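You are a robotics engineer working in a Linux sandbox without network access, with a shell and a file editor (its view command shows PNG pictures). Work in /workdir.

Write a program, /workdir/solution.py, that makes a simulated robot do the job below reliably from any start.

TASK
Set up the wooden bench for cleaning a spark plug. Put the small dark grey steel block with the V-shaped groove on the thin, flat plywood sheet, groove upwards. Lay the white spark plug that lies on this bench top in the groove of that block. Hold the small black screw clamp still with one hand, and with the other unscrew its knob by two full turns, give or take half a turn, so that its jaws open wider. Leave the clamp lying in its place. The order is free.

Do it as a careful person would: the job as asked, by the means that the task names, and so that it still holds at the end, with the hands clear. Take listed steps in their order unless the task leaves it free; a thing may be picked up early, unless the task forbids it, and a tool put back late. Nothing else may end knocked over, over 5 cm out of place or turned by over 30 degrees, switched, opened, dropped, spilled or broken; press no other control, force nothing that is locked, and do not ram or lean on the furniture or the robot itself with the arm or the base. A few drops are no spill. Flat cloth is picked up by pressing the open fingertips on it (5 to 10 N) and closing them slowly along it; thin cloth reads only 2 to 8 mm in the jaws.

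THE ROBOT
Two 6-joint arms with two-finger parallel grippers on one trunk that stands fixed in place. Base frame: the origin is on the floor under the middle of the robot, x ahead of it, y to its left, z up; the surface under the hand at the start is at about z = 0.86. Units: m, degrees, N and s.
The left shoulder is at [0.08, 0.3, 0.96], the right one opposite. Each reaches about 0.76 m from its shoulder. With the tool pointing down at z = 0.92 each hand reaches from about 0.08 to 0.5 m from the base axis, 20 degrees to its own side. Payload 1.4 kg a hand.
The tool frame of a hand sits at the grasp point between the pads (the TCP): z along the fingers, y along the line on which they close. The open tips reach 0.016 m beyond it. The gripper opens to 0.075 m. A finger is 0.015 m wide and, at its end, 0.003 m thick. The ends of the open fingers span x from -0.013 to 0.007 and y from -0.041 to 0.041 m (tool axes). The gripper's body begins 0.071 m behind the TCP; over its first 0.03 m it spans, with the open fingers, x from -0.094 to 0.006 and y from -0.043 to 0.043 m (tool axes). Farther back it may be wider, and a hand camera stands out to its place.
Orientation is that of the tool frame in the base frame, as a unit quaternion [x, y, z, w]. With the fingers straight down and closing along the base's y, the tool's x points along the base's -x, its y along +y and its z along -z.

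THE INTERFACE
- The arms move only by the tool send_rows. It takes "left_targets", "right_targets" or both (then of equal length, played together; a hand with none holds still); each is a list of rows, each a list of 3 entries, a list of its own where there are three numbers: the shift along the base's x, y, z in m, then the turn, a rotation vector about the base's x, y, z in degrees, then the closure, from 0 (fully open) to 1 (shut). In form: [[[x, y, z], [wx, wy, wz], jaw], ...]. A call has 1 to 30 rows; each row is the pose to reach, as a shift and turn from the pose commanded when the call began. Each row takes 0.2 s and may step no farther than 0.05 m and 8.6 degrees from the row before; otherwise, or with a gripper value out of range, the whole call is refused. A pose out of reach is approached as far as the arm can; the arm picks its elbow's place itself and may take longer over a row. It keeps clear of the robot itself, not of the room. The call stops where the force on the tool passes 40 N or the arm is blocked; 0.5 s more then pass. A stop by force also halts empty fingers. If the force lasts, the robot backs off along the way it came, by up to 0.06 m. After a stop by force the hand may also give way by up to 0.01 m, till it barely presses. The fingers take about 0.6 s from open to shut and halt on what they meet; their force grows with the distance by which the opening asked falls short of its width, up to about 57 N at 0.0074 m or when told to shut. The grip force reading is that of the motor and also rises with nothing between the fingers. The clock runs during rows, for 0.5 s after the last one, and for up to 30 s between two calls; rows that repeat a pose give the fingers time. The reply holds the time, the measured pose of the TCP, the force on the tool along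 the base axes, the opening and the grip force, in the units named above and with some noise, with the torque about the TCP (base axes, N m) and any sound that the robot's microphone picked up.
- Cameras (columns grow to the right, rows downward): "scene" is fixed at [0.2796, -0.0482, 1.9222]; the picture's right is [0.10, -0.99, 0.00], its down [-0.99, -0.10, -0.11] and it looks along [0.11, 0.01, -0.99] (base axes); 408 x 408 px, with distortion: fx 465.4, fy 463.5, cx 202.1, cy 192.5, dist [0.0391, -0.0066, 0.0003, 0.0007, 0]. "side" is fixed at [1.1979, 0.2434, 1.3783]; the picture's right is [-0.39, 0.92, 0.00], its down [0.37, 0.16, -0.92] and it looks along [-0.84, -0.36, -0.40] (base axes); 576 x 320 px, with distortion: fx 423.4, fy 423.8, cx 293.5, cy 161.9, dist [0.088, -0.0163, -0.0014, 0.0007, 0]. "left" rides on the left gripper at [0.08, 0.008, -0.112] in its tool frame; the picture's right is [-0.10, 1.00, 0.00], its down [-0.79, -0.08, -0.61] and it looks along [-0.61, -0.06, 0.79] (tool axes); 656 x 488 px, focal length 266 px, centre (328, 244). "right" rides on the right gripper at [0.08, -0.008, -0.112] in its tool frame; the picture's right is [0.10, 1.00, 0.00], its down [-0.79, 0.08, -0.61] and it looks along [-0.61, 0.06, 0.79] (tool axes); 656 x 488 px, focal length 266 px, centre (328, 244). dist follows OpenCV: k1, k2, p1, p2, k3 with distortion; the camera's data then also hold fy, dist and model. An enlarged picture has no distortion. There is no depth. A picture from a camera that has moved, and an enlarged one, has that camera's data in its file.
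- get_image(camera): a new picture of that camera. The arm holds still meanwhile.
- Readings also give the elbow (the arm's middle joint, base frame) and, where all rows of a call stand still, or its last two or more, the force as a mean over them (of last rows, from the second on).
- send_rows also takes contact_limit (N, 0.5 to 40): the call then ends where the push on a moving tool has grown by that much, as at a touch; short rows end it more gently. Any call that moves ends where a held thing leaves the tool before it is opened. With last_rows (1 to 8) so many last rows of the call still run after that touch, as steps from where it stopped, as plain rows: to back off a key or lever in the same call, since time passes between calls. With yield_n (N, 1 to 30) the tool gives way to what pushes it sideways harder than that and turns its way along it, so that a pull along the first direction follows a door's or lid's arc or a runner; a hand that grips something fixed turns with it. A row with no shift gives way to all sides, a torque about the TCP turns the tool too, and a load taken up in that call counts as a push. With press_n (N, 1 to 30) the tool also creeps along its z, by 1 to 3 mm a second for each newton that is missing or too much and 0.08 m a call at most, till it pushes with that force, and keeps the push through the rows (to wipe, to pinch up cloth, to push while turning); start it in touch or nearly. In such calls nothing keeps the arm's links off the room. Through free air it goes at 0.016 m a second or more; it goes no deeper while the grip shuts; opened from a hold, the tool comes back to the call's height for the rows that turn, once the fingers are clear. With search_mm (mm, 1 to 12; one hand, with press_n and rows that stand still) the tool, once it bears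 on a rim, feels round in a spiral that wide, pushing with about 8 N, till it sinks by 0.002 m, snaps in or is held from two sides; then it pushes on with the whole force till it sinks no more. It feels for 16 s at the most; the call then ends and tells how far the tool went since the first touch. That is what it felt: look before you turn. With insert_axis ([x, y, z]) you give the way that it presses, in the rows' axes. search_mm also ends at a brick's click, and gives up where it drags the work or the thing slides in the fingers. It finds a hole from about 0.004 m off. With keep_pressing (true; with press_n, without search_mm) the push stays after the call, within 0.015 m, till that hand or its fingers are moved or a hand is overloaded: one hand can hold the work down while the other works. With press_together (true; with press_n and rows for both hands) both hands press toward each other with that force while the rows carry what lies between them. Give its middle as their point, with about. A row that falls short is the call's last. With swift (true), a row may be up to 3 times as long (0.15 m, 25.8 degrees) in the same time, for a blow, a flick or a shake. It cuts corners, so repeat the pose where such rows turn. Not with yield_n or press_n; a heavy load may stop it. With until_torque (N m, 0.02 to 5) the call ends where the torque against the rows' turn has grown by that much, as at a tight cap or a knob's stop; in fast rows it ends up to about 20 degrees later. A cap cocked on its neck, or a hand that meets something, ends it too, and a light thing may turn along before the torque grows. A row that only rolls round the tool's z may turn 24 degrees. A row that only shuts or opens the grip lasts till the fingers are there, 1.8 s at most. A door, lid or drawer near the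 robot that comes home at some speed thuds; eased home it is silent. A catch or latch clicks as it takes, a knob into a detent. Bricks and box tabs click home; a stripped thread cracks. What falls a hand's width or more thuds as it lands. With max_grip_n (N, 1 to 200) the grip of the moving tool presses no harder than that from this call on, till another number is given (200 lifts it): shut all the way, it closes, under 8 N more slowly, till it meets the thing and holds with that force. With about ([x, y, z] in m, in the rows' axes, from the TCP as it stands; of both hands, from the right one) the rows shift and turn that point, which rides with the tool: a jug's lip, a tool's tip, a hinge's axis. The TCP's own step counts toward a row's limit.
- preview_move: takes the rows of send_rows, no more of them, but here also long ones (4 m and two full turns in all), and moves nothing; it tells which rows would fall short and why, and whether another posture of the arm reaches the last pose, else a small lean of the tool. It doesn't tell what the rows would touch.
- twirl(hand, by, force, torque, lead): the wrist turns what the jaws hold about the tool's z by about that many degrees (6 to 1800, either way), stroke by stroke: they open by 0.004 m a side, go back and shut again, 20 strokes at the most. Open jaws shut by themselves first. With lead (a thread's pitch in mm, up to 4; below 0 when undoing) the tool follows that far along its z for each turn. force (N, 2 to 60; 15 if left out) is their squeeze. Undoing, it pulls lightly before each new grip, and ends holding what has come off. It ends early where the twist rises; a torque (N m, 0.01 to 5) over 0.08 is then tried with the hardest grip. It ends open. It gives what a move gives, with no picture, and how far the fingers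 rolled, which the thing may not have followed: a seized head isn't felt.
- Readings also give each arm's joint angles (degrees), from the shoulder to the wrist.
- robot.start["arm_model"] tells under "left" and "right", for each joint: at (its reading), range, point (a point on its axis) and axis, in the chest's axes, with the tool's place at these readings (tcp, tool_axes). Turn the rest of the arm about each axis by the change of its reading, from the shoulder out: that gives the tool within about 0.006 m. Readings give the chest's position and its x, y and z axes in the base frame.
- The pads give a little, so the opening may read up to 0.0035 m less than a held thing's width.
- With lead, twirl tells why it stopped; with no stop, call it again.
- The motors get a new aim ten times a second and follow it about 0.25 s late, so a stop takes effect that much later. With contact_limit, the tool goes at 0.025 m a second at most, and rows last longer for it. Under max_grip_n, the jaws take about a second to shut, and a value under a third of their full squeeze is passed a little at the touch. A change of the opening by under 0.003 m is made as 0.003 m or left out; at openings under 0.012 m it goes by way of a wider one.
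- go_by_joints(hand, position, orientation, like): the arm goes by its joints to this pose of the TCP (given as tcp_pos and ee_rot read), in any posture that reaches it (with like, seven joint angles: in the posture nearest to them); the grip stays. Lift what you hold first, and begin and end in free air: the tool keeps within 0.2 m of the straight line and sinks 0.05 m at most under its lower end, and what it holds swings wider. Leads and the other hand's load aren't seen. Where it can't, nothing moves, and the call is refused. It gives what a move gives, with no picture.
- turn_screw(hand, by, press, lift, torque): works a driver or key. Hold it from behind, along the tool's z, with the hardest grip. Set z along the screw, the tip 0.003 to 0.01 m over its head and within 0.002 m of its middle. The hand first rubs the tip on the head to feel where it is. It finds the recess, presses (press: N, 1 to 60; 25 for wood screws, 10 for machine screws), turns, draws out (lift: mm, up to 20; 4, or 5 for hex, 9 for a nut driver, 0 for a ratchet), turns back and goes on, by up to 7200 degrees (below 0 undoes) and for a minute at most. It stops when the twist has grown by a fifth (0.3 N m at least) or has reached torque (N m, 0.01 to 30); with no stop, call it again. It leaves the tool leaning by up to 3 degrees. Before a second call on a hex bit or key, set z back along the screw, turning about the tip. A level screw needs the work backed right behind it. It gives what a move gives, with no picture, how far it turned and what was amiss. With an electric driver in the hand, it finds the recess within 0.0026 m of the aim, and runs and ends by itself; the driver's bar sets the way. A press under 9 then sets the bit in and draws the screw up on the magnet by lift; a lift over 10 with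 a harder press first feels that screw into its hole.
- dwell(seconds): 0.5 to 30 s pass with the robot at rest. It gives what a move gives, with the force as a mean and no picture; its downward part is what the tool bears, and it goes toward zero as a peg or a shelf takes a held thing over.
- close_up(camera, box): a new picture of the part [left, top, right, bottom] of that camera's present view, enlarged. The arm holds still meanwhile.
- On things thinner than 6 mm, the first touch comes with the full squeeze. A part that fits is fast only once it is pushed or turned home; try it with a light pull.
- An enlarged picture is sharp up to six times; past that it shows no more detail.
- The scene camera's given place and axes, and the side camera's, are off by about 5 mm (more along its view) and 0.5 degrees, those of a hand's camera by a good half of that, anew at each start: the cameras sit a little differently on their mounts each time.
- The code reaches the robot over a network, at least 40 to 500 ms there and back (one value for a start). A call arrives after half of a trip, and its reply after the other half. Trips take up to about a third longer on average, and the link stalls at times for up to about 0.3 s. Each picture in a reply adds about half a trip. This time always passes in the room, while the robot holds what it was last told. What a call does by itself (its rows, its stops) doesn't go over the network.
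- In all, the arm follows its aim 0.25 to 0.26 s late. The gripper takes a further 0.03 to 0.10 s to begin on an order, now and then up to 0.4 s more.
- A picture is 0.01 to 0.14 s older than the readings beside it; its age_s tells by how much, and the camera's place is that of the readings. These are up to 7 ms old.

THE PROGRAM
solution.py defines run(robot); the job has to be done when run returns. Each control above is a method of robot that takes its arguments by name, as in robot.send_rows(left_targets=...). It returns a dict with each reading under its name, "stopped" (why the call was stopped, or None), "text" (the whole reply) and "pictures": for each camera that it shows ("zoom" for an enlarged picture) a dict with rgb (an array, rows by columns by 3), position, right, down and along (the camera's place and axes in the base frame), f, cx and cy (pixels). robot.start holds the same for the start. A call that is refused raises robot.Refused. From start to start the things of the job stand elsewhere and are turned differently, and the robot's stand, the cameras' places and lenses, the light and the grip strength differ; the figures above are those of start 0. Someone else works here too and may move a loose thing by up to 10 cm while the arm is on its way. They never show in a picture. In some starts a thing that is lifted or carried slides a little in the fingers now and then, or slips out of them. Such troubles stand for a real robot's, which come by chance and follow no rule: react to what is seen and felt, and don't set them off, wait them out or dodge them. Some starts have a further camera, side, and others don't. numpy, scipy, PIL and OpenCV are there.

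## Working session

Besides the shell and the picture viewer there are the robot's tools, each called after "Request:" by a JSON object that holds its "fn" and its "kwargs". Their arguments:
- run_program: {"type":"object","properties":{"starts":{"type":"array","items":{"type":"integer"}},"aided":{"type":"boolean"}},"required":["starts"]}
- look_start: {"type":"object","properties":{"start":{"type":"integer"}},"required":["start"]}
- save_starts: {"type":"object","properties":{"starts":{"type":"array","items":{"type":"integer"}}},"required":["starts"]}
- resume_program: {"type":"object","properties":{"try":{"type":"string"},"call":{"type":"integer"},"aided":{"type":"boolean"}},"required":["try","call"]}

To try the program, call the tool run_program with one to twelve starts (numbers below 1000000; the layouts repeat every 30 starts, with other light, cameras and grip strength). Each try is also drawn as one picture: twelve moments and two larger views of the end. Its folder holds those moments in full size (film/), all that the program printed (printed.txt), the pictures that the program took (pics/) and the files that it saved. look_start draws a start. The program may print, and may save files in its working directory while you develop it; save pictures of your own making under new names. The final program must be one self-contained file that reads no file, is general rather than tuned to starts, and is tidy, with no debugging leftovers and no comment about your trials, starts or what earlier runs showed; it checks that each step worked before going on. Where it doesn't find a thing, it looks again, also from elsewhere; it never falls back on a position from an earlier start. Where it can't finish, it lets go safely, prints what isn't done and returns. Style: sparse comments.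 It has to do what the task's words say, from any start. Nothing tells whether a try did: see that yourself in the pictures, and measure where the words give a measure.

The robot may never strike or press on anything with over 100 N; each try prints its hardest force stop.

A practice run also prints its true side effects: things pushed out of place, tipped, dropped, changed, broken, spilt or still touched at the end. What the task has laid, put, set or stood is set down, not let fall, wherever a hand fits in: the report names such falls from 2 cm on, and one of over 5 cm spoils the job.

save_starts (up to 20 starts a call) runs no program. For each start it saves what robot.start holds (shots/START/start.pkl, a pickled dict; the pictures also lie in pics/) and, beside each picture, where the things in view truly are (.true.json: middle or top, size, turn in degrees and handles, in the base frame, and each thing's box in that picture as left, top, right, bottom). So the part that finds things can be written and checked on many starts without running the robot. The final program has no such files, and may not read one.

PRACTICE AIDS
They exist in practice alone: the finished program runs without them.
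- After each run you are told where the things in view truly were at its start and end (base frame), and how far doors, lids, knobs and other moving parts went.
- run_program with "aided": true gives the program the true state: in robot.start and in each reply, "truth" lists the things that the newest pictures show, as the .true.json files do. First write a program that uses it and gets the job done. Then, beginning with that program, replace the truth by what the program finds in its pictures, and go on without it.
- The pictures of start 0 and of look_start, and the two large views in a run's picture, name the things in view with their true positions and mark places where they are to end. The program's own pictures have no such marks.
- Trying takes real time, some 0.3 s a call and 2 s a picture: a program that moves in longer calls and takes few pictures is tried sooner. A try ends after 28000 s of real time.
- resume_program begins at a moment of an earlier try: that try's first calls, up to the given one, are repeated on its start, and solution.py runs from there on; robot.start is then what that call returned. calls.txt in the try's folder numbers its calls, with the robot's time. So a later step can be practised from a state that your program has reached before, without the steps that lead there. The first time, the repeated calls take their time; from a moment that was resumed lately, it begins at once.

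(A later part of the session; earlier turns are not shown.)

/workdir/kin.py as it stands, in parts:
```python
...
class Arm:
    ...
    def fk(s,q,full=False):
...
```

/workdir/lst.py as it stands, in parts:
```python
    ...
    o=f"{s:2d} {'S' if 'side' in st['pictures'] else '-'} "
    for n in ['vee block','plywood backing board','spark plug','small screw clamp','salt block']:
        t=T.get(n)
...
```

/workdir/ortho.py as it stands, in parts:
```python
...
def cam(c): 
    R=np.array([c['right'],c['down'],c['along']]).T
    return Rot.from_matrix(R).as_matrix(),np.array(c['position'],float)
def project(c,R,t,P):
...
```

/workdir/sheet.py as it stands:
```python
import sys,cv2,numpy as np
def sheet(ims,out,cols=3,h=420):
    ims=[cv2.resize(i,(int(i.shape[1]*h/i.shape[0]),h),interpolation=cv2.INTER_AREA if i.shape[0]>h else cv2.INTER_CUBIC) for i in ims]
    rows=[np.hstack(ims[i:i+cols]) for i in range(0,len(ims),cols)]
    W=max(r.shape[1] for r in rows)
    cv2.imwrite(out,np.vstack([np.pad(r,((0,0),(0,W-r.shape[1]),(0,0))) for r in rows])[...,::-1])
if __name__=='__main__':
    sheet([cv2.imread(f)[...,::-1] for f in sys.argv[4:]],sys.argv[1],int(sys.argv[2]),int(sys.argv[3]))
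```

View /workdir/v/a.png

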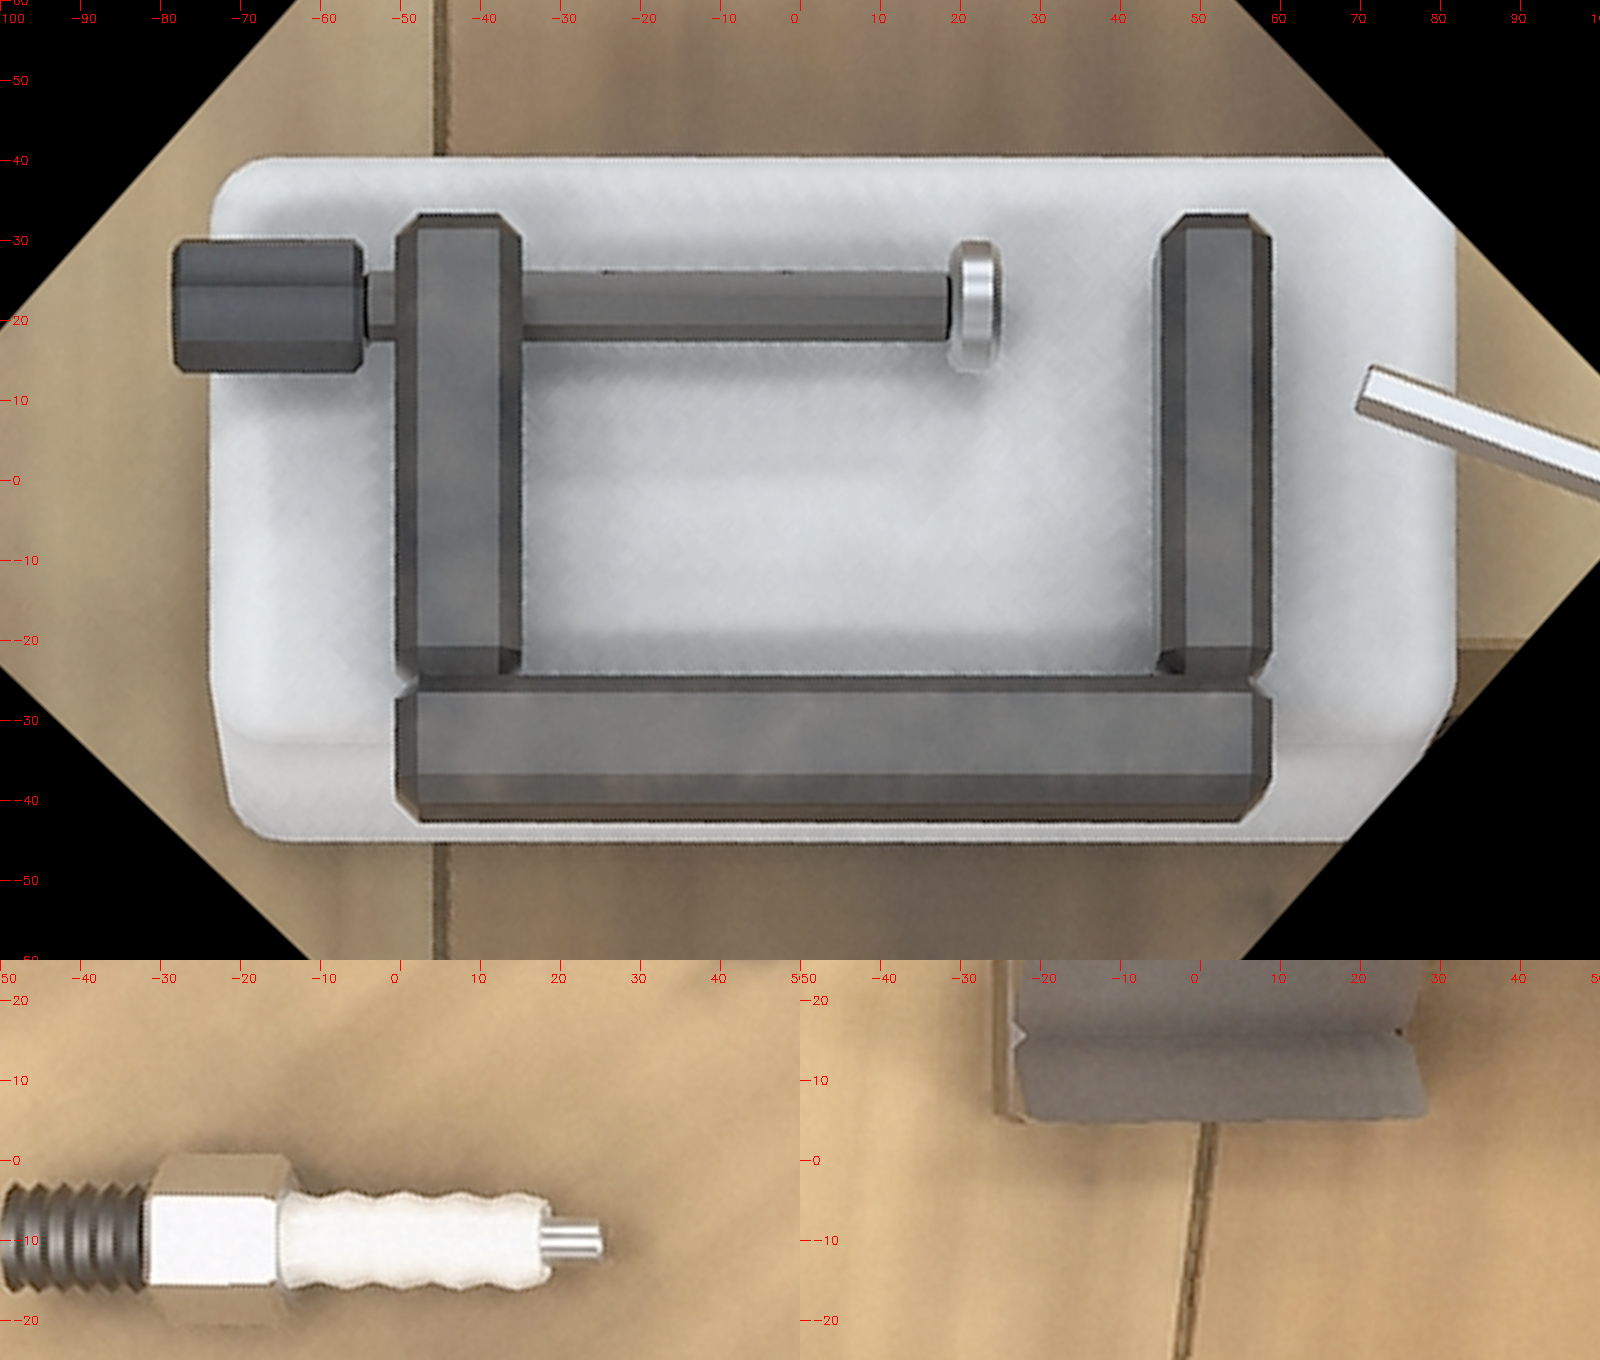

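```bash
mkdir -p /workdir/src; cd /workdir; cat > src/a_geom.py <<'E'
"""Set a bench up for cleaning a spark plug: V-block onto the plywood, plug into its groove,
and the screw clamp opened by two turns."""
import itertools

import cv2
import numpy as np
from scipy.spatial import ConvexHull
from scipy.spatial.transform import Rotation

MM = 0.001
UP = np.array([0.0, 0.0, 1.0])


class Failed(Exception):
    """A step could not be done."""


# ---------------------------------------------------------------- poses (4 x 4 matrices)

def unit(v):
    v = np.asarray(v, float)
    return v / np.maximum(np.linalg.norm(v, axis=-1, keepdims=True), 1e-12)


def pose(position=(0, 0, 0), rotation=None):
    T = np.eye(4)
    T[:3, 3] = position
    if rotation is not None:
        T[:3, :3] = rotation
    return T


def turn(rotvec):
    return cv2.Rodrigues(np.asarray(rotvec, float))[0]


def rotvec(R):
    return Rotation.from_matrix(R[:3, :3]).as_rotvec()


def spin(axis, degrees):
    return pose(rotation=turn(np.eye(3)['xyz'.index(axis)] * np.radians(degrees)))


def shift(x=0.0, y=0.0, z=0.0):
    return pose((x, y, z))


def inverse(T):
    return pose(-T[:3, :3].T @ T[:3, 3], T[:3, :3].T)


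def apply(T, points):
    return np.asarray(points) @ T[:3, :3].T + T[:3, 3]


def nudged(T, step):
    """T shifted by step[:3] and turned about its own origin by step[3:], both in the outer axes."""
    return pose(T[:3, 3] + step[:3], turn(step[3:]) @ T[:3, :3])


def difference(A, B):
    """The step that nudges B to A."""
    return np.r_[A[:3, 3] - B[:3, 3], rotvec(A[:3, :3] @ B[:3, :3].T)]


def distance(A, B):
    """Metres and degrees between two poses."""
    step = difference(A, B)
    return np.linalg.norm(step[:3]), np.degrees(np.linalg.norm(step[3:]))


def heading(T):
    return np.degrees(np.arctan2(T[1, 0], T[0, 0]))


def tilt(T):
    return np.degrees(np.arccos(np.clip(T[2, 2], -1, 1)))


def skew(v):
    return np.array([[0, -v[2], v[1]], [v[2], 0, -v[0]], [-v[1], v[0], 0]])


E
cat > src/b_shapes.py <<'E'
# ---------------------------------------------------------------- shapes (drawn in mm)

DARK, WHITE, SHINY = range(3)


def bevelled_box(low, high, bevel, steps=1):
    low, high = np.array(low, float), np.array(high, float)
    ways = [w for w in itertools.product(range(steps + 1), repeat=3) if sum(w) == steps]
    return np.array([np.where(side, high - bevel, low + bevel) + (2 * np.array(side) - 1) * bevel * way
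                     for side in itertools.product((0, 1), repeat=3) for way in unit(ways)])


def rod(profile, sides=16, y=0.0, phase=0.0):
    """Rings of (x, radius) round an axis along x."""
    angles = np.radians(phase) + np.arange(sides) * 2 * np.pi / sides
    return np.array([[x, y + r * np.cos(a), r * np.sin(a)] for x, r in profile for a in angles])


class Shape:
    """Convex parts (corners, tone, whether creases show) with points sampled along their edges."""

    def __init__(self, parts, spacing=2.0):
        self.hulls, rows = [], []
        for corners, tone, creased in parts:
            hull = ConvexHull(corners)
            faces = hull.equations
            self.hulls.append(np.unique(faces.round(5), axis=0) * [1, 1, 1, MM])
            for i, neighbours in enumerate(hull.neighbors):
                for j in neighbours[neighbours > i]:
                    bend = faces[i, :3] @ faces[j, :3]
                    if bend > 0.9999:
                        continue
                    a, b = corners[np.intersect1d(hull.simplices[i], hull.simplices[j])]
                    count = max(1, round(np.linalg.norm(b - a) / spacing))
                    rows += [np.r_[(a + (b - a) * (k + 0.5) / count) * MM, unit(b - a), faces[i, :3],
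                                   faces[j, :3], tone, creased and bend < 0.87] for k in range(count)]
        rows = np.array(rows)
        self.points, self.along, self.face_a, self.face_b = (rows[:, k:k + 3] for k in (0, 3, 6, 9))
        self.tone, self.creased = rows[:, 12].astype(int), rows[:, 13] > 0
        self.corners = np.vstack([part[0] for part in parts]) * MM

    def hit(self, eye, targets, reach=1.0):
        """Whether the rays from the eye meet the shape within reach times the way to the targets."""
        rays, met = targets - eye, np.zeros(len(targets), bool)
        for hull in self.hulls:
            gap, rate = hull[:, :3] @ eye + hull[:, 3], rays @ hull[:, :3].T
            at = -gap / np.where(np.abs(rate) < 1e-12, 1e-12, rate)
            enter = np.where(rate < 0, at, 0).max(1)
            met |= enter < np.minimum(np.where(rate >= 0, at, np.inf).min(1), reach)
        return met

    def edges(self, eye):
        """The edge points seen from the eye: places, outward directions, tones, and which are outline."""
        sight = unit(eye - self.points)
        front_a, front_b = (self.face_a * sight).sum(1) > 0, (self.face_b * sight).sum(1) > 0
        rim = front_a != front_b
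        keep = np.flatnonzero(rim | (front_a & self.creased))
        points, middle = self.points[keep], unit(self.face_a[keep] + self.face_b[keep])
        out = unit(np.cross(self.along[keep], sight[keep]))
        out *= np.where((out * middle).sum(1) < 0, -1, 1)[:, None]
        seen = ~self.hit(eye, points + 0.2 * MM * middle)
        outline = rim[keep] & ~self.hit(eye, points + 0.7 * MM * out, np.inf)
        return points[seen], out[seen], np.where(outline, self.tone[keep], SHINY)[seen], outline[seen]


BENCH_Z = 0.86
SHEET_SIZE = np.array([285, 205, 6]) * MM
BLOCK_SIZE = np.array([50, 22, 26]) * MM
STAND_SIZE = np.array([160, 75, 75]) * MM
SCREW_Y, KNOB_END, PITCH = 27 * MM, -83 * MM, 3 * MM

# The block and the sheet have their origin in the middle of the foot; the groove runs along x.
BLOCK = Shape([(bevelled_box((-25, -11, 0), (25, 11, 15), 0.7), DARK, True)] +
              [(np.array([[x, s * y, z] for x in (-25, 25) for y, z in ((0, 15), (11, 15), (11, 26))]), DARK, True)
               for s in (-1, 1)], 1.5)
SHEET = Shape([(bevelled_box((-142.5, -102.5, 0), (142.5, 102.5, 6), 0.3), SHINY, False)], 6)
# The plug has its origin in the middle of the hexagon; x points to the terminal.
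PLUG = Shape([(rod([(-26, 6.2), (-8.5, 6.2)]), DARK, False),
              (rod([(-8.5, 9.2), (-7.5, 10.4), (7.5, 10.4), (8.5, 9.2)], 6), SHINY, True),
              (rod([(8.5, 5.7), (41.5, 5.6)]), WHITE, False),
              (rod([(41.5, 2.5), (48.5, 2.5)]), SHINY, False)], 1.5)
# The clamp has its origin in the middle of the frame; the knob is at -x.
FRAME_PARTS = [(bevelled_box((-55, -37, -9), (55, -21, 9), 2.8), DARK, True),
               (bevelled_box((-55, -21, -9), (-39, 37, 9), 2.8), DARK, True),
               (bevelled_box((41, -21, -9), (55, 37, 9), 2.8), DARK, True),
               (rod([(-59, 4.2), (6, 4.2)], y=27), DARK, False)]
FRAME = Shape(FRAME_PARTS)
KNOB = Shape([(rod([(-83, 7.6), (-82, 8.5), (-60, 8.5), (-59, 7.6)], y=27), DARK, False)], 1.0)
STAND = Shape([(bevelled_box((-80, -37.5, 0), (80, 37.5, 75), 8, 4), WHITE, False)], 4)


E
cat > src/c_vision.py <<'E'
# ---------------------------------------------------------------- pictures

CONTRAST = {DARK: np.array([0.6, 0.4, 0.0], np.float32), WHITE: np.array([0.0, -0.3, -0.7], np.float32)}


class View:
    """A picture without distortion, and its camera's pose (x right, y down, z along)."""

    def __init__(self, picture):
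        self.f, self.centre = picture['f'], np.array([picture['cx'], picture['cy']])
        self.rgb = picture['rgb']
        if 'dist' in picture:
            lens = np.array([[self.f, 0, self.centre[0]], [0, picture['fy'], self.centre[1]], [0, 0, 1]])
            ideal = lens.copy()
            ideal[1, 1] = self.f
            self.rgb = cv2.undistort(self.rgb, lens, np.asarray(picture['dist'], float), None, ideal)
        axes = np.array([picture['right'], picture['down'], picture['along']]).T
        self.pose = pose(picture['position'], Rotation.from_matrix(axes).as_matrix())
        self.size = np.array(self.rgb.shape[1::-1])
        self.level = np.log(self.rgb.astype(np.float32) + 25)
        self.covered = np.zeros(self.rgb.shape[:2], np.uint8)
        self.cache = {}

    def pixels(self, points):
        """Pixels of points that are given in the camera's axes."""
        return self.centre - 0.5 + self.f * points[..., :2] / np.maximum(points[..., 2:], 1e-3)

    def project(self, points):
        return self.pixels(apply(inverse(self.pose), points))

    def on_plane(self, pixels, z):
        flat = (np.asarray(pixels, float) + 0.5 - self.centre) / self.f
        rays = np.concatenate([flat, np.ones_like(flat[..., :1])], -1) @ self.pose[:3, :3].T
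        return self.pose[:3, 3] + rays * (z - self.pose[2, 3]) / rays[..., 2:]

    def shows(self, pixels, margin=3):
        inside = ((pixels >= margin) & (pixels < self.size - 1 - margin)).all(-1)
        u, v = np.clip(pixels, 0, self.size - 1).astype(int).T
        return inside & (self.covered[v, u] == 0)

    def slopes(self, blur):
        if blur not in self.cache:
            smooth = cv2.GaussianBlur(self.level, (0, 0), blur)
            self.cache[blur] = [cv2.Sobel(smooth, -1, 1 - k, k, scale=blur * 2.5 / 8) for k in (0, 1)]
        return self.cache[blur]

    def edges(self, shape, T):
        """Visible edge points of a shape at T (in the camera's axes): points, pixels, normals, tones, outline."""
        points, out, tone, outline = shape.edges(inverse(T)[:3, 3])
        points = apply(T, points)
        at = self.pixels(points)
        normals = unit(self.pixels(points + 0.1 * MM * out @ T[:3, :3].T) - at)
        return points, at, normals, tone, outline


def edge_strength(across, along, tone):
    """0 to 1: how much the slopes across and along an edge look like the rim of a part with that tone."""
    size = np.sqrt((across ** 2).mean(-1))
    clean = size ** 2 / (size ** 2 + 3 * (along ** 2).mean(-1) + 1e-8)
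    if tone != SHINY:
        size = np.maximum(across @ CONTRAST[tone], 0)
    return clean * size / (size + 0.1)


def profiles(view, at, normals, tones, steps, blur):
    """Edge strength and plain contrast at the given steps along each normal."""
    where = (at[:, None] + normals[:, None] * steps[:, None]).astype(np.float32)
    du, dv = (cv2.remap(s, where[..., 0], where[..., 1], cv2.INTER_LINEAR) for s in view.slopes(blur))
    nu, nv = normals[:, None, :1], normals[:, None, 1:]
    across, along = du * nu + dv * nv, du * nv - dv * nu
    strength = np.zeros(across.shape[:2])
    for tone in np.unique(tones):
        strength[tones == tone] = edge_strength(across[tones == tone], along[tones == tone], tone)
    return strength, np.sqrt((across ** 2).sum(-1))


def agreement(view, shape, T):
    """How well the picture shows the shape's outline at T (0 to 1), and the share of it that is in sight."""
    points, at, normals, tones, outline = view.edges(shape, T)
    use = view.shows(at) & outline & (points[:, 2] > 0.02)
    if use.sum() < 10:
        return 0.0, 0.0
    pixel = view.f * MM / points[use, 2].mean()
    blur = 1.0 if pixel < 3 else 1.5
    steps = np.linspace(-1, 1, 5) * max(0.8, 0.4 * pixel)
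    strength = profiles(view, at[use], normals[use], tones[use], steps, blur)[0].max(1)
    return strength.mean(), use.sum() / outline.sum()


def fit(view, shape, T, prior, spread, reaches=(3, 2, 1.3, 0.9, 0.6, 0.6)):
    """Refine T (camera's axes) so that the edges meet the picture's, searching the given mm each side.

    prior and spread are the expected pose and its covariance. Returns the pose and its covariance."""
    stiffness = np.linalg.inv(spread)
    known = stiffness
    for reach in reaches:
        points, at, normals, tones, outline = view.edges(shape, T)
        use = view.shows(at) & (points[:, 2] > 0.02)
        if use.sum() < 10:
            break
        points, at, normals, tones, outline = (a[use] for a in (points, at, normals, tones, outline))
        pixel = view.f * MM / points[:, 2].mean()
        width = max(reach * pixel, 1.2)
        steps = np.linspace(-1.6, 1.6, 25) * width
        blur = 1.0 if width < 6 else 1.5 if width < 12 else 2.5
        strength, contrast = profiles(view, at, normals, tones, steps, blur)
        before, here, after = contrast[:, :-2], contrast[:, 1:-1], contrast[:, 2:]
        merit = strength[:, 1:-1] * ((here >= before) & (here > after))
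        places = steps[1:-1] + (steps[1] - steps[0]) * np.clip(
            0.5 * (before - after) / np.minimum(before - 2 * here + after, -1e-9), -0.5, 0.5)
        lever = np.c_[normals, -(normals * points[:, :2]).sum(1) / points[:, 2]] * view.f / points[:, 2:]
        rate = np.c_[lever, np.cross(points - T[:3, 3], lever)]
        error = max(0.25 * width, 0.3 * pixel, 0.5)
        step, pull = np.zeros(6), stiffness @ difference(prior, T)
        for soft in (0.8, 0.6, 0.45):
            votes = merit ** 2 * np.exp(-0.5 * ((places - (rate @ step)[:, None]) / (soft * width)) ** 2)
            total = votes.sum(1)
            aim = (votes * places).sum(1) / (total + 1e-9)
            weight = total / (total + 0.1) * np.where(outline, 1, 0.4) * min(1, 60 / len(at)) / error ** 2
            known = stiffness + rate.T @ (weight[:, None] * rate)
            step = np.linalg.solve(known, pull + rate.T @ (weight * aim))
        T = nudged(T, step)
    return T, np.linalg.inv(known)


def search(view, shape, guesses, radius, count, grain=1.0):
    """Slide the outlines of the guessed poses (camera's axes) over the picture, by radius pixels at most.

    Returns the best as (score, guess, pixel shift). grain is the mm that a cell of the search spans."""
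    cell = max(1.0, view.f * grain * MM / max(guesses[0][2, 3], 0.05))
    size = np.round(view.size / cell).astype(int)
    scale = size / view.size
    small = cv2.GaussianBlur(cv2.resize(view.level, tuple(size), interpolation=cv2.INTER_AREA), (0, 0), 0.7)
    du, dv = (cv2.Sobel(small, -1, 1 - k, k, scale=0.3) for k in (0, 1))
    hidden = cv2.resize(view.covered, tuple(size), interpolation=cv2.INTER_NEAREST) > 0
    span = int(min(radius / cell, size.max())) + 1
    maps, found = {}, []

    def strength(tone, way):
        if (tone, way) not in maps:
            nu, nv = np.float32(np.cos(way * np.pi / 12)), np.float32(np.sin(way * np.pi / 12))
            plain = edge_strength(du * nu + dv * nv, du * nv - dv * nu, tone)
            wide = 0.5 * (plain + cv2.dilate(plain, np.ones((3, 3), np.uint8)))
            wide = np.where(hidden, 0.2, wide - 0.7 * cv2.blur(plain, (15, 15))).astype(np.float32)
            maps[tone, way] = np.pad(wide, 2 * span, constant_values=0.15)
        return maps[tone, way]

    for guess in guesses:
        points, at, normals, tones, outline = view.edges(shape, guess)
        cells = np.round((at + 0.5) * scale - 0.5).astype(int) + span
        use = np.flatnonzero(outline & (points[:, 2] > 0.02) & ((cells >= 0) & (cells < size + 2 * span)).all(1))
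        if len(use) < 10:
            continue
        use = use[np.linspace(0, len(use) - 1, min(len(use), 120)).astype(int)]
        ways = np.round(np.arctan2(normals[:, 1], normals[:, 0]) * 12 / np.pi).astype(int) % 24
        score = np.zeros((2 * span + 1, 2 * span + 1), np.float32)
        for k in use:
            u, v = cells[k]
            score += strength(tones[k], ways[k])[v:v + 2 * span + 1, u:u + 2 * span + 1]
        for _ in range(2):
            v, u = np.unravel_index(score.argmax(), score.shape)
            found.append((score[v, u] / len(use), guess, (np.array([u, v]) - span) / scale))
            score[max(0, v - 6):v + 7, max(0, u - 6):u + 7] = -np.inf
    return sorted(found, key=lambda f: -f[0])[:count]


E
cat > dev.py <<'E'
import glob,pickle,json,sys,time
for f in sorted(glob.glob('/workdir/src/[a-y]_*.py')): exec(compile(open(f).read(),f,'exec'))
from sheet import sheet
np.set_printoptions(suppress=True,linewidth=200,precision=4)
def draw(view,items,up=1):
    im=cv2.resize(view.rgb,None,fx=up,fy=up,interpolation=cv2.INTER_CUBIC).copy()
    for shape,T in items:
        p,at,n,t,o=view.edges(shape,T)
        for (u,v),oo in zip((at+.5)*up-.5,o):
            if abs(u)<5000 and abs(v)<5000: cv2.circle(im,(int(u*8),int(v*8)),7,(0,255,0) if oo else (0,160,255),-1,cv2.LINE_AA,3)
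    return im
def truth_poses(things):
    T={t['name']:t for t in things};o={}
    def P(n,z,dy=0): 
        c=T[n]['centre'];return shift(c[0],c[1],z)@spin('z',T[n]['yaw']+dy)
    if 'vee block' in T:o['block']=P('vee block',T['vee block']['centre'][2]-.013,90)
    if 'plywood backing board' in T:o['sheet']=P('plywood backing board',.86)
    if 'spark plug' in T:o['plug']=P('spark plug',T['spark plug']['centre'][2])@shift(-.0075)
    if 'small screw clamp' in T:o['clamp']=P('small screw clamp',.944,180)
    if 'salt block' in T:o['stand']=P('salt block',.86,90)
    return o
E
cat > t1.py <<'E'
exec(open('dev.py').read())
def merge(items):
    S=Shape.__new__(Shape)
    S.hulls=[np.c_[h[:,:3]@T[:3,:3].T,h[:,3]-h[:,:3]@T[:3,:3].T@T[:3,3]] for s,T in items for h in s.hulls]
    S.points=np.vstack([apply(T,s.points) for s,T in items])
    for k in('along','face_a','face_b'): setattr(S,k,np.vstack([getattr(s,k)@T[:3,:3].T for s,T in items]))
    for k in('tone','creased'): setattr(S,k,np.concatenate([getattr(s,k) for s,T in items]))
    return S
out={}
for s in (9,13):
    st,rec=pickle.load(open(f'runs/005_start{s}/rec.pkl','rb'))
    P=truth_poses(st['truth']);O=P['clamp'];Oi=inverse(O)
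    W=merge([(BLOCK,Oi@P['block']),(PLUG,Oi@P['plug']),(FRAME,np.eye(4)),(KNOB,np.eye(4)),(STAND,Oi@P['stand']),(SHEET,Oi@P['sheet'])])
    ims=[];out[s]=[]
    for r in rec[4:]:
        h=list(r['pictures'])[0];v=View(r['pictures'][h])
        cv2.fillPoly(v.covered,[np.array([[140,340],[255,200],[270,200],[270,330],[390,330],[385,195],[400,195],[530,330],[530,400],[440,488],[230,488]]) if h=='left' else np.array([[115,350],[252,200],[270,200],[255,335],[390,345],[388,205],[405,205],[520,335],[470,420],[440,488],[210,488]])],1)
        T0=inverse(v.pose)@O
        t=time.time()
        G=[spin('z',a)@spin('y',b)@spin('x',c)@T0 for a in (-4,0,4) for b in (-3,3) for c in (-3,3)]
        best=None
        for sc,g,d in search(v,W,G,30,4,1.6):
            g=pose(rotation=turn([-d[1]/v.f*.8,d[0]/v.f*.8,0]))@g
            T,C=fit(v,W,g,g,np.diag([.03]*3+[.1]*3)**2,(9,7,6,5,4,3,2,1.3,.9,.6))
            a=agreement(v,W,T)
            if best is None or a[0]>best[0][0]: best=(a,T,C)
        a,T,C=best
        cam=O@inverse(T)
        tool=pose(r[h+'_tcp_pos'],Rotation.from_quat(r[h+'_ee_rot']).as_matrix())
        true=cam@inverse(v.pose)@tool
        d=difference(true,tool);dl=difference(inverse(tool)@true,np.eye(4))
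        print(s,h[0],np.round(a,2),(d[:3]*1000).round(1),np.degrees(d[3:]).round(1),'tool',(dl[:3]*1000).round(1),np.degrees(dl[3:]).round(1),np.round(np.array(r[h+'_joint angles'])[[0,1,3,4,5,6]]))
        out[s].append((h,a,true,tool,r[h+'_joint angles'],r[h+'_wrist_force']))
        ims.append(draw(v,[(W,T)]))
    if s==9: sheet(ims[2:4]+ims[-2:],'v/a.png',2,488)
pickle.dump(out,open('cal.pkl','wb'))
E
time python3 t1.py
```

```text
Traceback (most recent call last):
  File "/workdir/t1.py", line 29, in <module>
    tool=pose(r[h+'_tcp_pos'],Rotation.from_quat(r[h+'_ee_rot']).as_matrix())
              ~^^^^^^^^^^^^^^
KeyError: 'left_tcp_pos'

real	0m2.013s
user	0m3.230s
sys	0m0.261s
```

View /workdir/v/a.png

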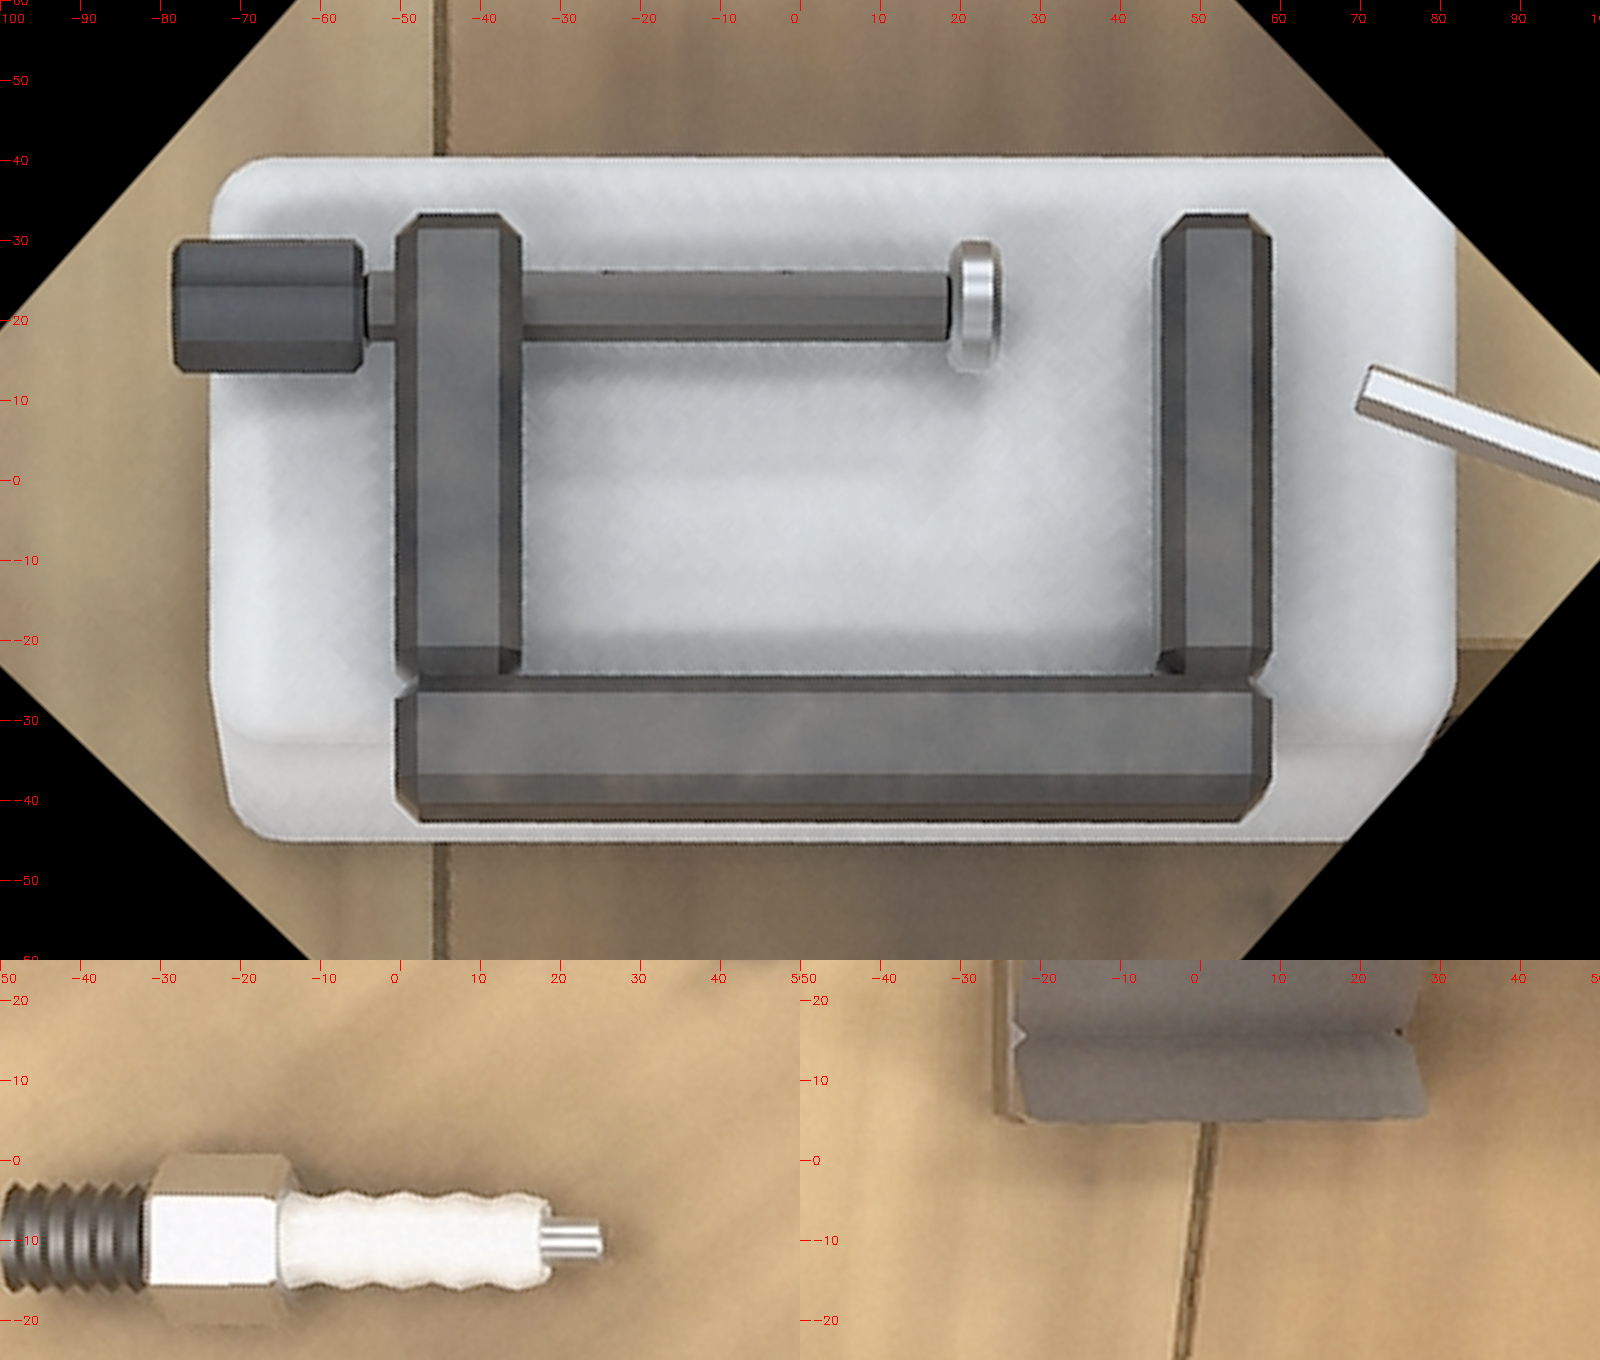

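```bash
cd /workdir; python3 - <<'E'
s=open('t1.py').read()
s=s.replace("tool=pose(r[h+'_tcp_pos'],Rotation.from_quat(r[h+'_ee_rot']).as_matrix())","""mount=inverse(pose(st[h+'_tcp_pos'],Rotation.from_quat(st[h+'_ee_rot']).as_matrix()))@View(st['pictures'][h]).pose
        tool=v.pose@inverse(mount);q,e=kin.Arm(st,h).ik(tool[:3,3],tool[:3,:3])""").replace("np.round(np.array(r[h+'_joint angles'])[[0,1,3,4,5,6]])","np.degrees(q).round()").replace("r[h+'_joint angles'],r[h+'_wrist_force']","q").replace("out={}","out={};import kin")
open('t1.py','w').write(s)
E
rm v/a.png; time python3 t1.py | head -32; ls v
```

```text
9 l [0.44 0.26] [-0.8 -1.   6.5] [-2.4 -2.6  1.5] tool [-1.8 -1.  -6.2] [ 2.4 -1.1 -2.8] [ 12.  16.  78.  63. 104.  42.]
9 l [0.49 0.67] [-4.7 -0.1  6.5] [-2.  -1.   1.7] tool [-3.1 -4.  -6.2] [-1.3 -2.1 -1.3] [ 29.  21.  72.  56.  68. -37.]
9 l [0.58 0.63] [-0.2 -0.3  5.5] [-2.5 -1.7  1.3] tool [-1.9 -0.9 -5.1] [ 1.7 -2.1 -2. ] [15. 26. 61. 69. 88. 11.]
9 l [0.54 0.52] [-6.4 -0.3  6.5] [-2.4 -1.   1.6] tool [-5.1 -0.9 -7.5] [-2.5 -0.3 -1.8] [ 39.  31.  57.  60.  84. -88.]
9 l [0.61 0.93] [-4.  -0.3  6.3] [-2.5 -1.6  1.6] tool [-2.5 -0.8 -7. ] [-2.6 -0.9 -1.9] [ 26.   9.  86.  61.  86. -86.]
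9 l [0.65 0.2 ] [-6.5 -1.8  4.3] [-3.1 -0.2  1.9] tool [-3.1 -3.3 -6.6] [-0.8 -1.6 -3.2] [ 49.  48.  29.  70. 105. -44.]
9 l [0.59 0.75] [-5.9  1.   7.1] [-2.1 -1.4  1.7] tool [-4.  -1.8 -8.2] [-2.6 -0.6 -1.4] [ 25.  22.  73.  54.  73. -82.]
9 l [0.54 0.53] [-6.3 -3.4  4.3] [-2.7 -0.8  1.5] tool [-4.2 -5.  -5.2] [-1.  -2.1 -2.2] [ 42.  34.  50.  63.  92. -37.]
9 l [0.55 0.8 ] [-1.  -0.8  3.7] [-2.5 -1.8  1.7] tool [-0.8 -0.1 -3.8] [ 0.  -2.3 -2.7] [ 21.  31.  54.  73. 101. -24.]
9 l [0.61 0.42] [-3.8 -5.8 10.7] [-3.3 -0.8  1. ] tool [-1.6 -9.5 -8.4] [ 2.2 -1.2 -2.4] [ 43.  49.  27.  63. 100.  46.]
9 l [0.59 0.51] [-0.7 -2.4  3.5] [-2.3 -2.1  1.9] tool [-0.2 -2.2 -3.6] [ 1.7 -1.5 -2.8] [ 24.  41.  36.  84. 103.  35.]
9 l [0.53 0.5 ] [-5.8  2.   6.9] [-2.2 -1.3  1.8] tool [-4.4 -1.1 -8. ] [-2.8  0.2 -1.3] [ 32.  12.  86.  51.  70. -96.]
9 l [0.51 0.56] [-2.4  1.6  8.6] [-2.1 -1.8  0.8] tool [-2.2 -2.2 -8.5] [ 2.  -1.7 -1.1] [ 4.  4. 95. 46. 73. 24.]
9 r [0.58 0.76] [-3.4 -0.6  0.7] [-1.9 -1.4 -0.8] tool [ 1.7  2.  -2.4] [ 2.3  0.5 -0.8] [ 21.  20.  74.  51.  80. -24.]
9 r [0.57 0.69] [-3.2 -1.2  3.3] [-1.7 -1.8 -0.8] tool [ 1.   0.5 -4.7] [ 2.4  0.7 -0.5] [ 32.  12.  82.  53. 100. -33.]
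9 r [0.62 0.72] [-4.6  5.1  0.5] [-1.4 -1.9 -0.5] tool [ 6.1  2.3 -2. ] [ 0.2 -2.4 -0.4] [ 40.  32.  53.  70. 102.  69.]
9 r [0.64 0.58] [-2.9 -1.5 -1.2] [-1.1 -2.3 -1.1] tool [ 3.2  0.8 -1. ] [ 2.5 -0.9 -0.5] [43. 37. 48. 59. 94. -1.]
9 r [0.61 0.68] [-4.3 -0.1  2.5] [-1.8 -1.4 -0.6] tool [ 2.1  1.1 -4.4] [ 2.2 -0.4 -0.5] [18. 14. 78. 57. 97. -9.]
9 r [0.61 0.61] [-4.8  2.2 -0.3] [-1.9 -0.9 -0.2] tool [ 5.2 -0.2 -1.1] [ 1.1 -1.5 -1. ] [ 8.  7. 90. 52. 74. 42.]
9 r [0.67 0.72] [-1.2 -2.5  2.9] [-1.3 -2.3 -0.8] tool [ 1.7 -0.2 -3.6] [ 2.4  1.3 -0.3] [ 35.  22.  71.  61.  92. -53.]
9 r [0.64 0.67] [-0.3 -2.6  3.5] [-1.9 -1.5 -0.8] tool [ 1.4 -1.4 -3.9] [ 1.5  2.  -0.7] [ 19.   8.  91.  49.  81. -70.]
9 r [0.62 0.86] [-2.  -1.3 -1.1] [-1.8 -2.  -0.2] tool [ 2.6 -0.6  0.2] [ 2.3 -1.1 -0.9] [30. 35. 47. 76. 79. 10.]
9 r [0.69 0.56] [-3.7  3.1 -1.8] [-1.8 -1.7 -0.3] tool [4.8 0.7 1.7] [ 1.1 -2.  -1. ] [23. 38. 48. 68. 75. 47.]
9 r [0.67 0.33] [-4.5  5.3  2.4] [-1.4 -1.  -0.1] tool [ 6.3  0.1 -3.9] [-0.3 -1.6 -0.7] [18. 10. 87. 54. 94. 78.]
9 r [0.57 0.51] [-4.3  1.1  2.7] [-1.7 -0.8 -0.4] tool [ 1.6  1.6 -4.8] [ 1.8 -0.3 -0.7] [11. 12. 81. 51. 98. -7.]
9 r [0.54 0.79] [-4.  -1.4  1.6] [-1.4 -1.6 -1. ] tool [ 1.1  1.6 -4.1] [ 2.2  0.6 -0.7] [ 32.  12.  92.  32.  93. -31.]
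9 r [0.6  0.78] [ 0.5 -2.8  1.2] [-1.7 -2.5 -0.8] tool [ 2.3 -0.8 -1.9] [ 2.6  1.8 -0.4] [ 33.  33.  51.  77.  81. -57.]
9 r [0.59 0.71] [-2.5 -1.  -3. ] [-1.3 -1.9 -0.9] tool [ 3.9 -0.3  0.8] [ 2.1 -1.1 -0.7] [36. 22. 71. 49. 83. 12.]
13 l [0.5  0.25] [-3.6  1.6 -1.4] [ 1.4  3.  -1.7] tool [ 2.4  3.4 -0.1] [-1.8  1.9  2.6] [ 11.  15.  78.  63. 105.  42.]
13 l [0.55 0.7 ] [ 1.6  6.  -5.4] [ 2.5  1.5 -1.3] tool [7.5 3.1 1.1] [1.4 2.8 0.8] [ 29.  21.  72.  55.  68. -37.]
13 l [0.62 0.74] [-2.4  3.4 -3.3] [ 1.5  2.5 -1.7] tool [3.7 3.5 1.6] [-0.6  2.8  1.8] [15. 26. 62. 68. 88. 11.]
13 l [0.61 0.76] [ 2.6  5.  -6.5] [ 2.9  1.2 -1.3] tool [ 6.3 -4.1  4.3] [2.9 0.7 1.6] [ 39.  31.  57.  60.  83. -87.]
a.png
b.png
scenes0.png
scenes1.png
scenes2.png
real	1m25.753s
user	2m36.210s
sys	0m5.771s
```

View /workdir/v/a.png

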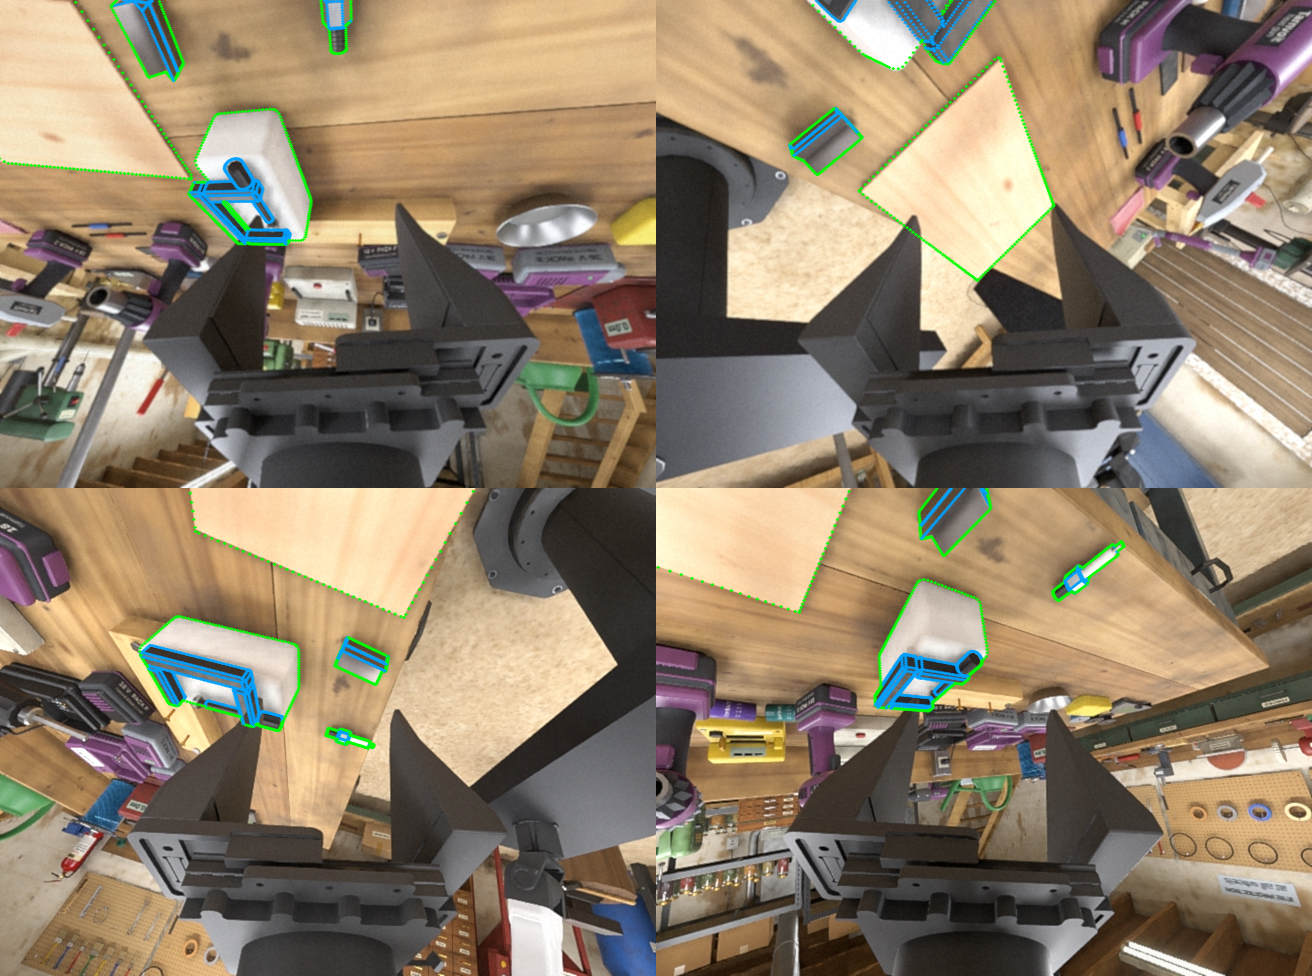

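```bash
cd /workdir; cat > t2.py <<'E'
exec(open('dev.py').read())
import kin
from scipy.optimize import least_squares
out=pickle.load(open('cal.pkl','rb'))
for s in out:
  st,rec=pickle.load(open(f'runs/005_start{s}/rec.pkl','rb'))
  for h in ('left','right'):
    A=kin.Arm(st,h);D=[d for d in out[s] if d[0]==h]
    def res(x,mode):
        r=[]
        for _,a,true,tool,q in D:
            p,R,P,Ax=A.fk(q,True)
            tau=np.array([np.cross(p-P[i]-R[:,2]*.1,[0,0,-1])@Ax[i] for i in range(6)])
            dq=x[:6]+(x[18:24]*tau if 'g' in mode else 0)
            T=pose(*A.fk(q+dq))
            if 'm' in mode: T=T@nudged(np.eye(4),x[6:12])
            if 'b' in mode: T=nudged(np.eye(4),x[12:18])@T
            d=difference(true,T);r+=list(d[:3]*1000)+list(np.degrees(d[3:])*4)
        return np.r_[r,x[:6]/.05,x[6:9]/.003,x[9:12]/.008,x[12:15]/.02,x[15:18]/.03,x[18:]/.2]
    for mode in('m','mg','mb','mgb'):
        f=least_squares(res,np.zeros(24),args=(mode,),loss='soft_l1');r=f.fun[:-24].reshape(-1,6)
        x=f.x
        print(s,h,mode,'rms',r[:,:3].std(0).round(1),(r[:,3:].std(0)/4).round(2),'dq',np.degrees(x[:6]).round(1),'m',(x[6:9]*1000).round(1),np.degrees(x[9:12]).round(1),'g',x[18:].round(2) if 'g' in mode else '', np.degrees(x[15:18]).round(1) if 'b' in mode else '')
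E
python3 t2.py
```

```text
9 left m rms [1.9 1.7 3. ] [0.2  0.24 0.24] dq [-0.1 -2.6  3.6 -3.4 -0.7  2. ] m [-0.4 -0.4 -1.8] [-0.   0.3 -0. ] g  
9 left mg rms [2.3 1.5 1.2] [0.17 0.25 0.23] dq [-0.1 -4.9  6.6 -3.8 -0.6  2. ] m [-1.2 -1.  -2. ] [ 0.2  0.3 -0. ] g [ 0.    0.09 -0.15 -0.    0.06  0.07] 
9 left mb rms [0.8 0.9 0.7] [0.17 0.2  0.22] dq [-0.2  0.3  0.4 -3.1 -0.9  1.8] m [-0.  -1.1 -0.8] [ 0.1  0.3 -0. ] g  [-0.1 -0.4  0.2]
9 left mgb rms [0.9 0.8 0.7] [0.15 0.18 0.22] dq [-0.2  0.1  1.3 -3.2 -0.9  1.9] m [ 0.1 -1.1 -0.6] [ 0.1  0.4 -0. ] g [-0.    0.   -0.03  0.    0.06  0.08] [-0.1 -0.5  0.1]
9 right m rms [1.  0.9 1.3] [0.18 0.22 0.25] dq [ 1.2 -0.3  1.  -1.5  2.7  0.4] m [ 3.9 -0.7 -4.6] [0.2 0.2 0. ] g  
9 right mg rms [0.9 1.  0.8] [0.17 0.27 0.24] dq [ 1.2 -1.5  1.6 -1.6  2.6  0.3] m [ 3.8 -0.5 -3.7] [0.2 0.2 0. ] g [ 0.    0.05 -0.04  0.09 -0.02  0.04] 
9 right mb rms [0.8 0.7 0.6] [0.13 0.24 0.22] dq [ 0.1  0.2 -0.6 -0.1  1.9 -0. ] m [ 3.7 -0.6 -5.3] [0.1 0.2 0. ] g  [-0.3 -0.7  0.3]
9 right mgb rms [0.8 0.7 0.6] [0.14 0.21 0.21] dq [ 0.1  0.1 -0.2 -0.   1.9 -0. ] m [ 3.8 -0.5 -4.9] [0.2 0.2 0. ] g [-0.    0.   -0.04  0.14 -0.    0.08] [-0.2 -0.7  0.4]
13 left m rms [1.2 1.1 1.2] [0.22 0.2  0.24] dq [-0.3  2.3 -2.5  2.9  0.3 -2.2] m [ 0.5 -0.3 -3.2] [0.3 0.2 0. ] g  
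13 left mg rms [1.2 0.9 0.9] [0.25 0.2  0.23] dq [-0.3  2.5 -4.   2.9  0.2 -2.2] m [ 1.4 -0.1 -1.8] [0.2 0.4 0. ] g [ 0.   -0.01  0.07  0.09  0.05 -0.03] 
13 left mb rms [0.6 0.4 0.8] [0.17 0.2  0.22] dq [-0.2  0.7 -0.4  2.6 -0.1 -1.6] m [ 0.9  0.7 -2.6] [0.1 0.2 0. ] g  [ 0.4 -0.4 -0.3]
13 left mgb rms [0.5 0.4 0.7] [0.16 0.19 0.22] dq [-0.2  0.   0.4  2.4  0.1 -1.6] m [ 1.3  0.7 -1.9] [0.1 0.3 0. ] g [-0.    0.02 -0.04  0.09  0.07  0.01] [ 0.2 -0.4 -0.4]
13 right m rms [1.4 1.6 0.9] [0.19 0.21 0.23] dq [-0.4  0.7 -0.4  1.1 -0.1 -0.3] m [ 1.5 -0.5 -0.9] [0.2 0.1 0. ] g  
13 right mg rms [1.3 1.6 0.8] [0.18 0.18 0.23] dq [-0.4  0.5 -1.4  1.1 -0.1 -0.2] m [ 2.  -0.7 -0. ] [0.2 0.2 0. ] g [-0.    0.01  0.05  0.05  0.06  0.01] 
13 right mb rms [0.9 0.8 0.6] [0.17 0.24 0.2 ] dq [-0.6 -0.6  0.4  1.8 -0.7 -0. ] m [ 1.5 -1.1 -3.3] [ 0.2 -0.   0. ] g  [-0.5 -0.4  0.2]
13 right mgb rms [0.9 0.8 0.6] [0.16 0.22 0.2 ] dq [-0.7 -1.3  1.   1.8 -0.5 -0.1] m [ 2.  -1.  -2.5] [0.2 0.1 0. ] g [ 0.    0.02 -0.04  0.11  0.07  0.03] [-0.3 -0.5  0.2]
```

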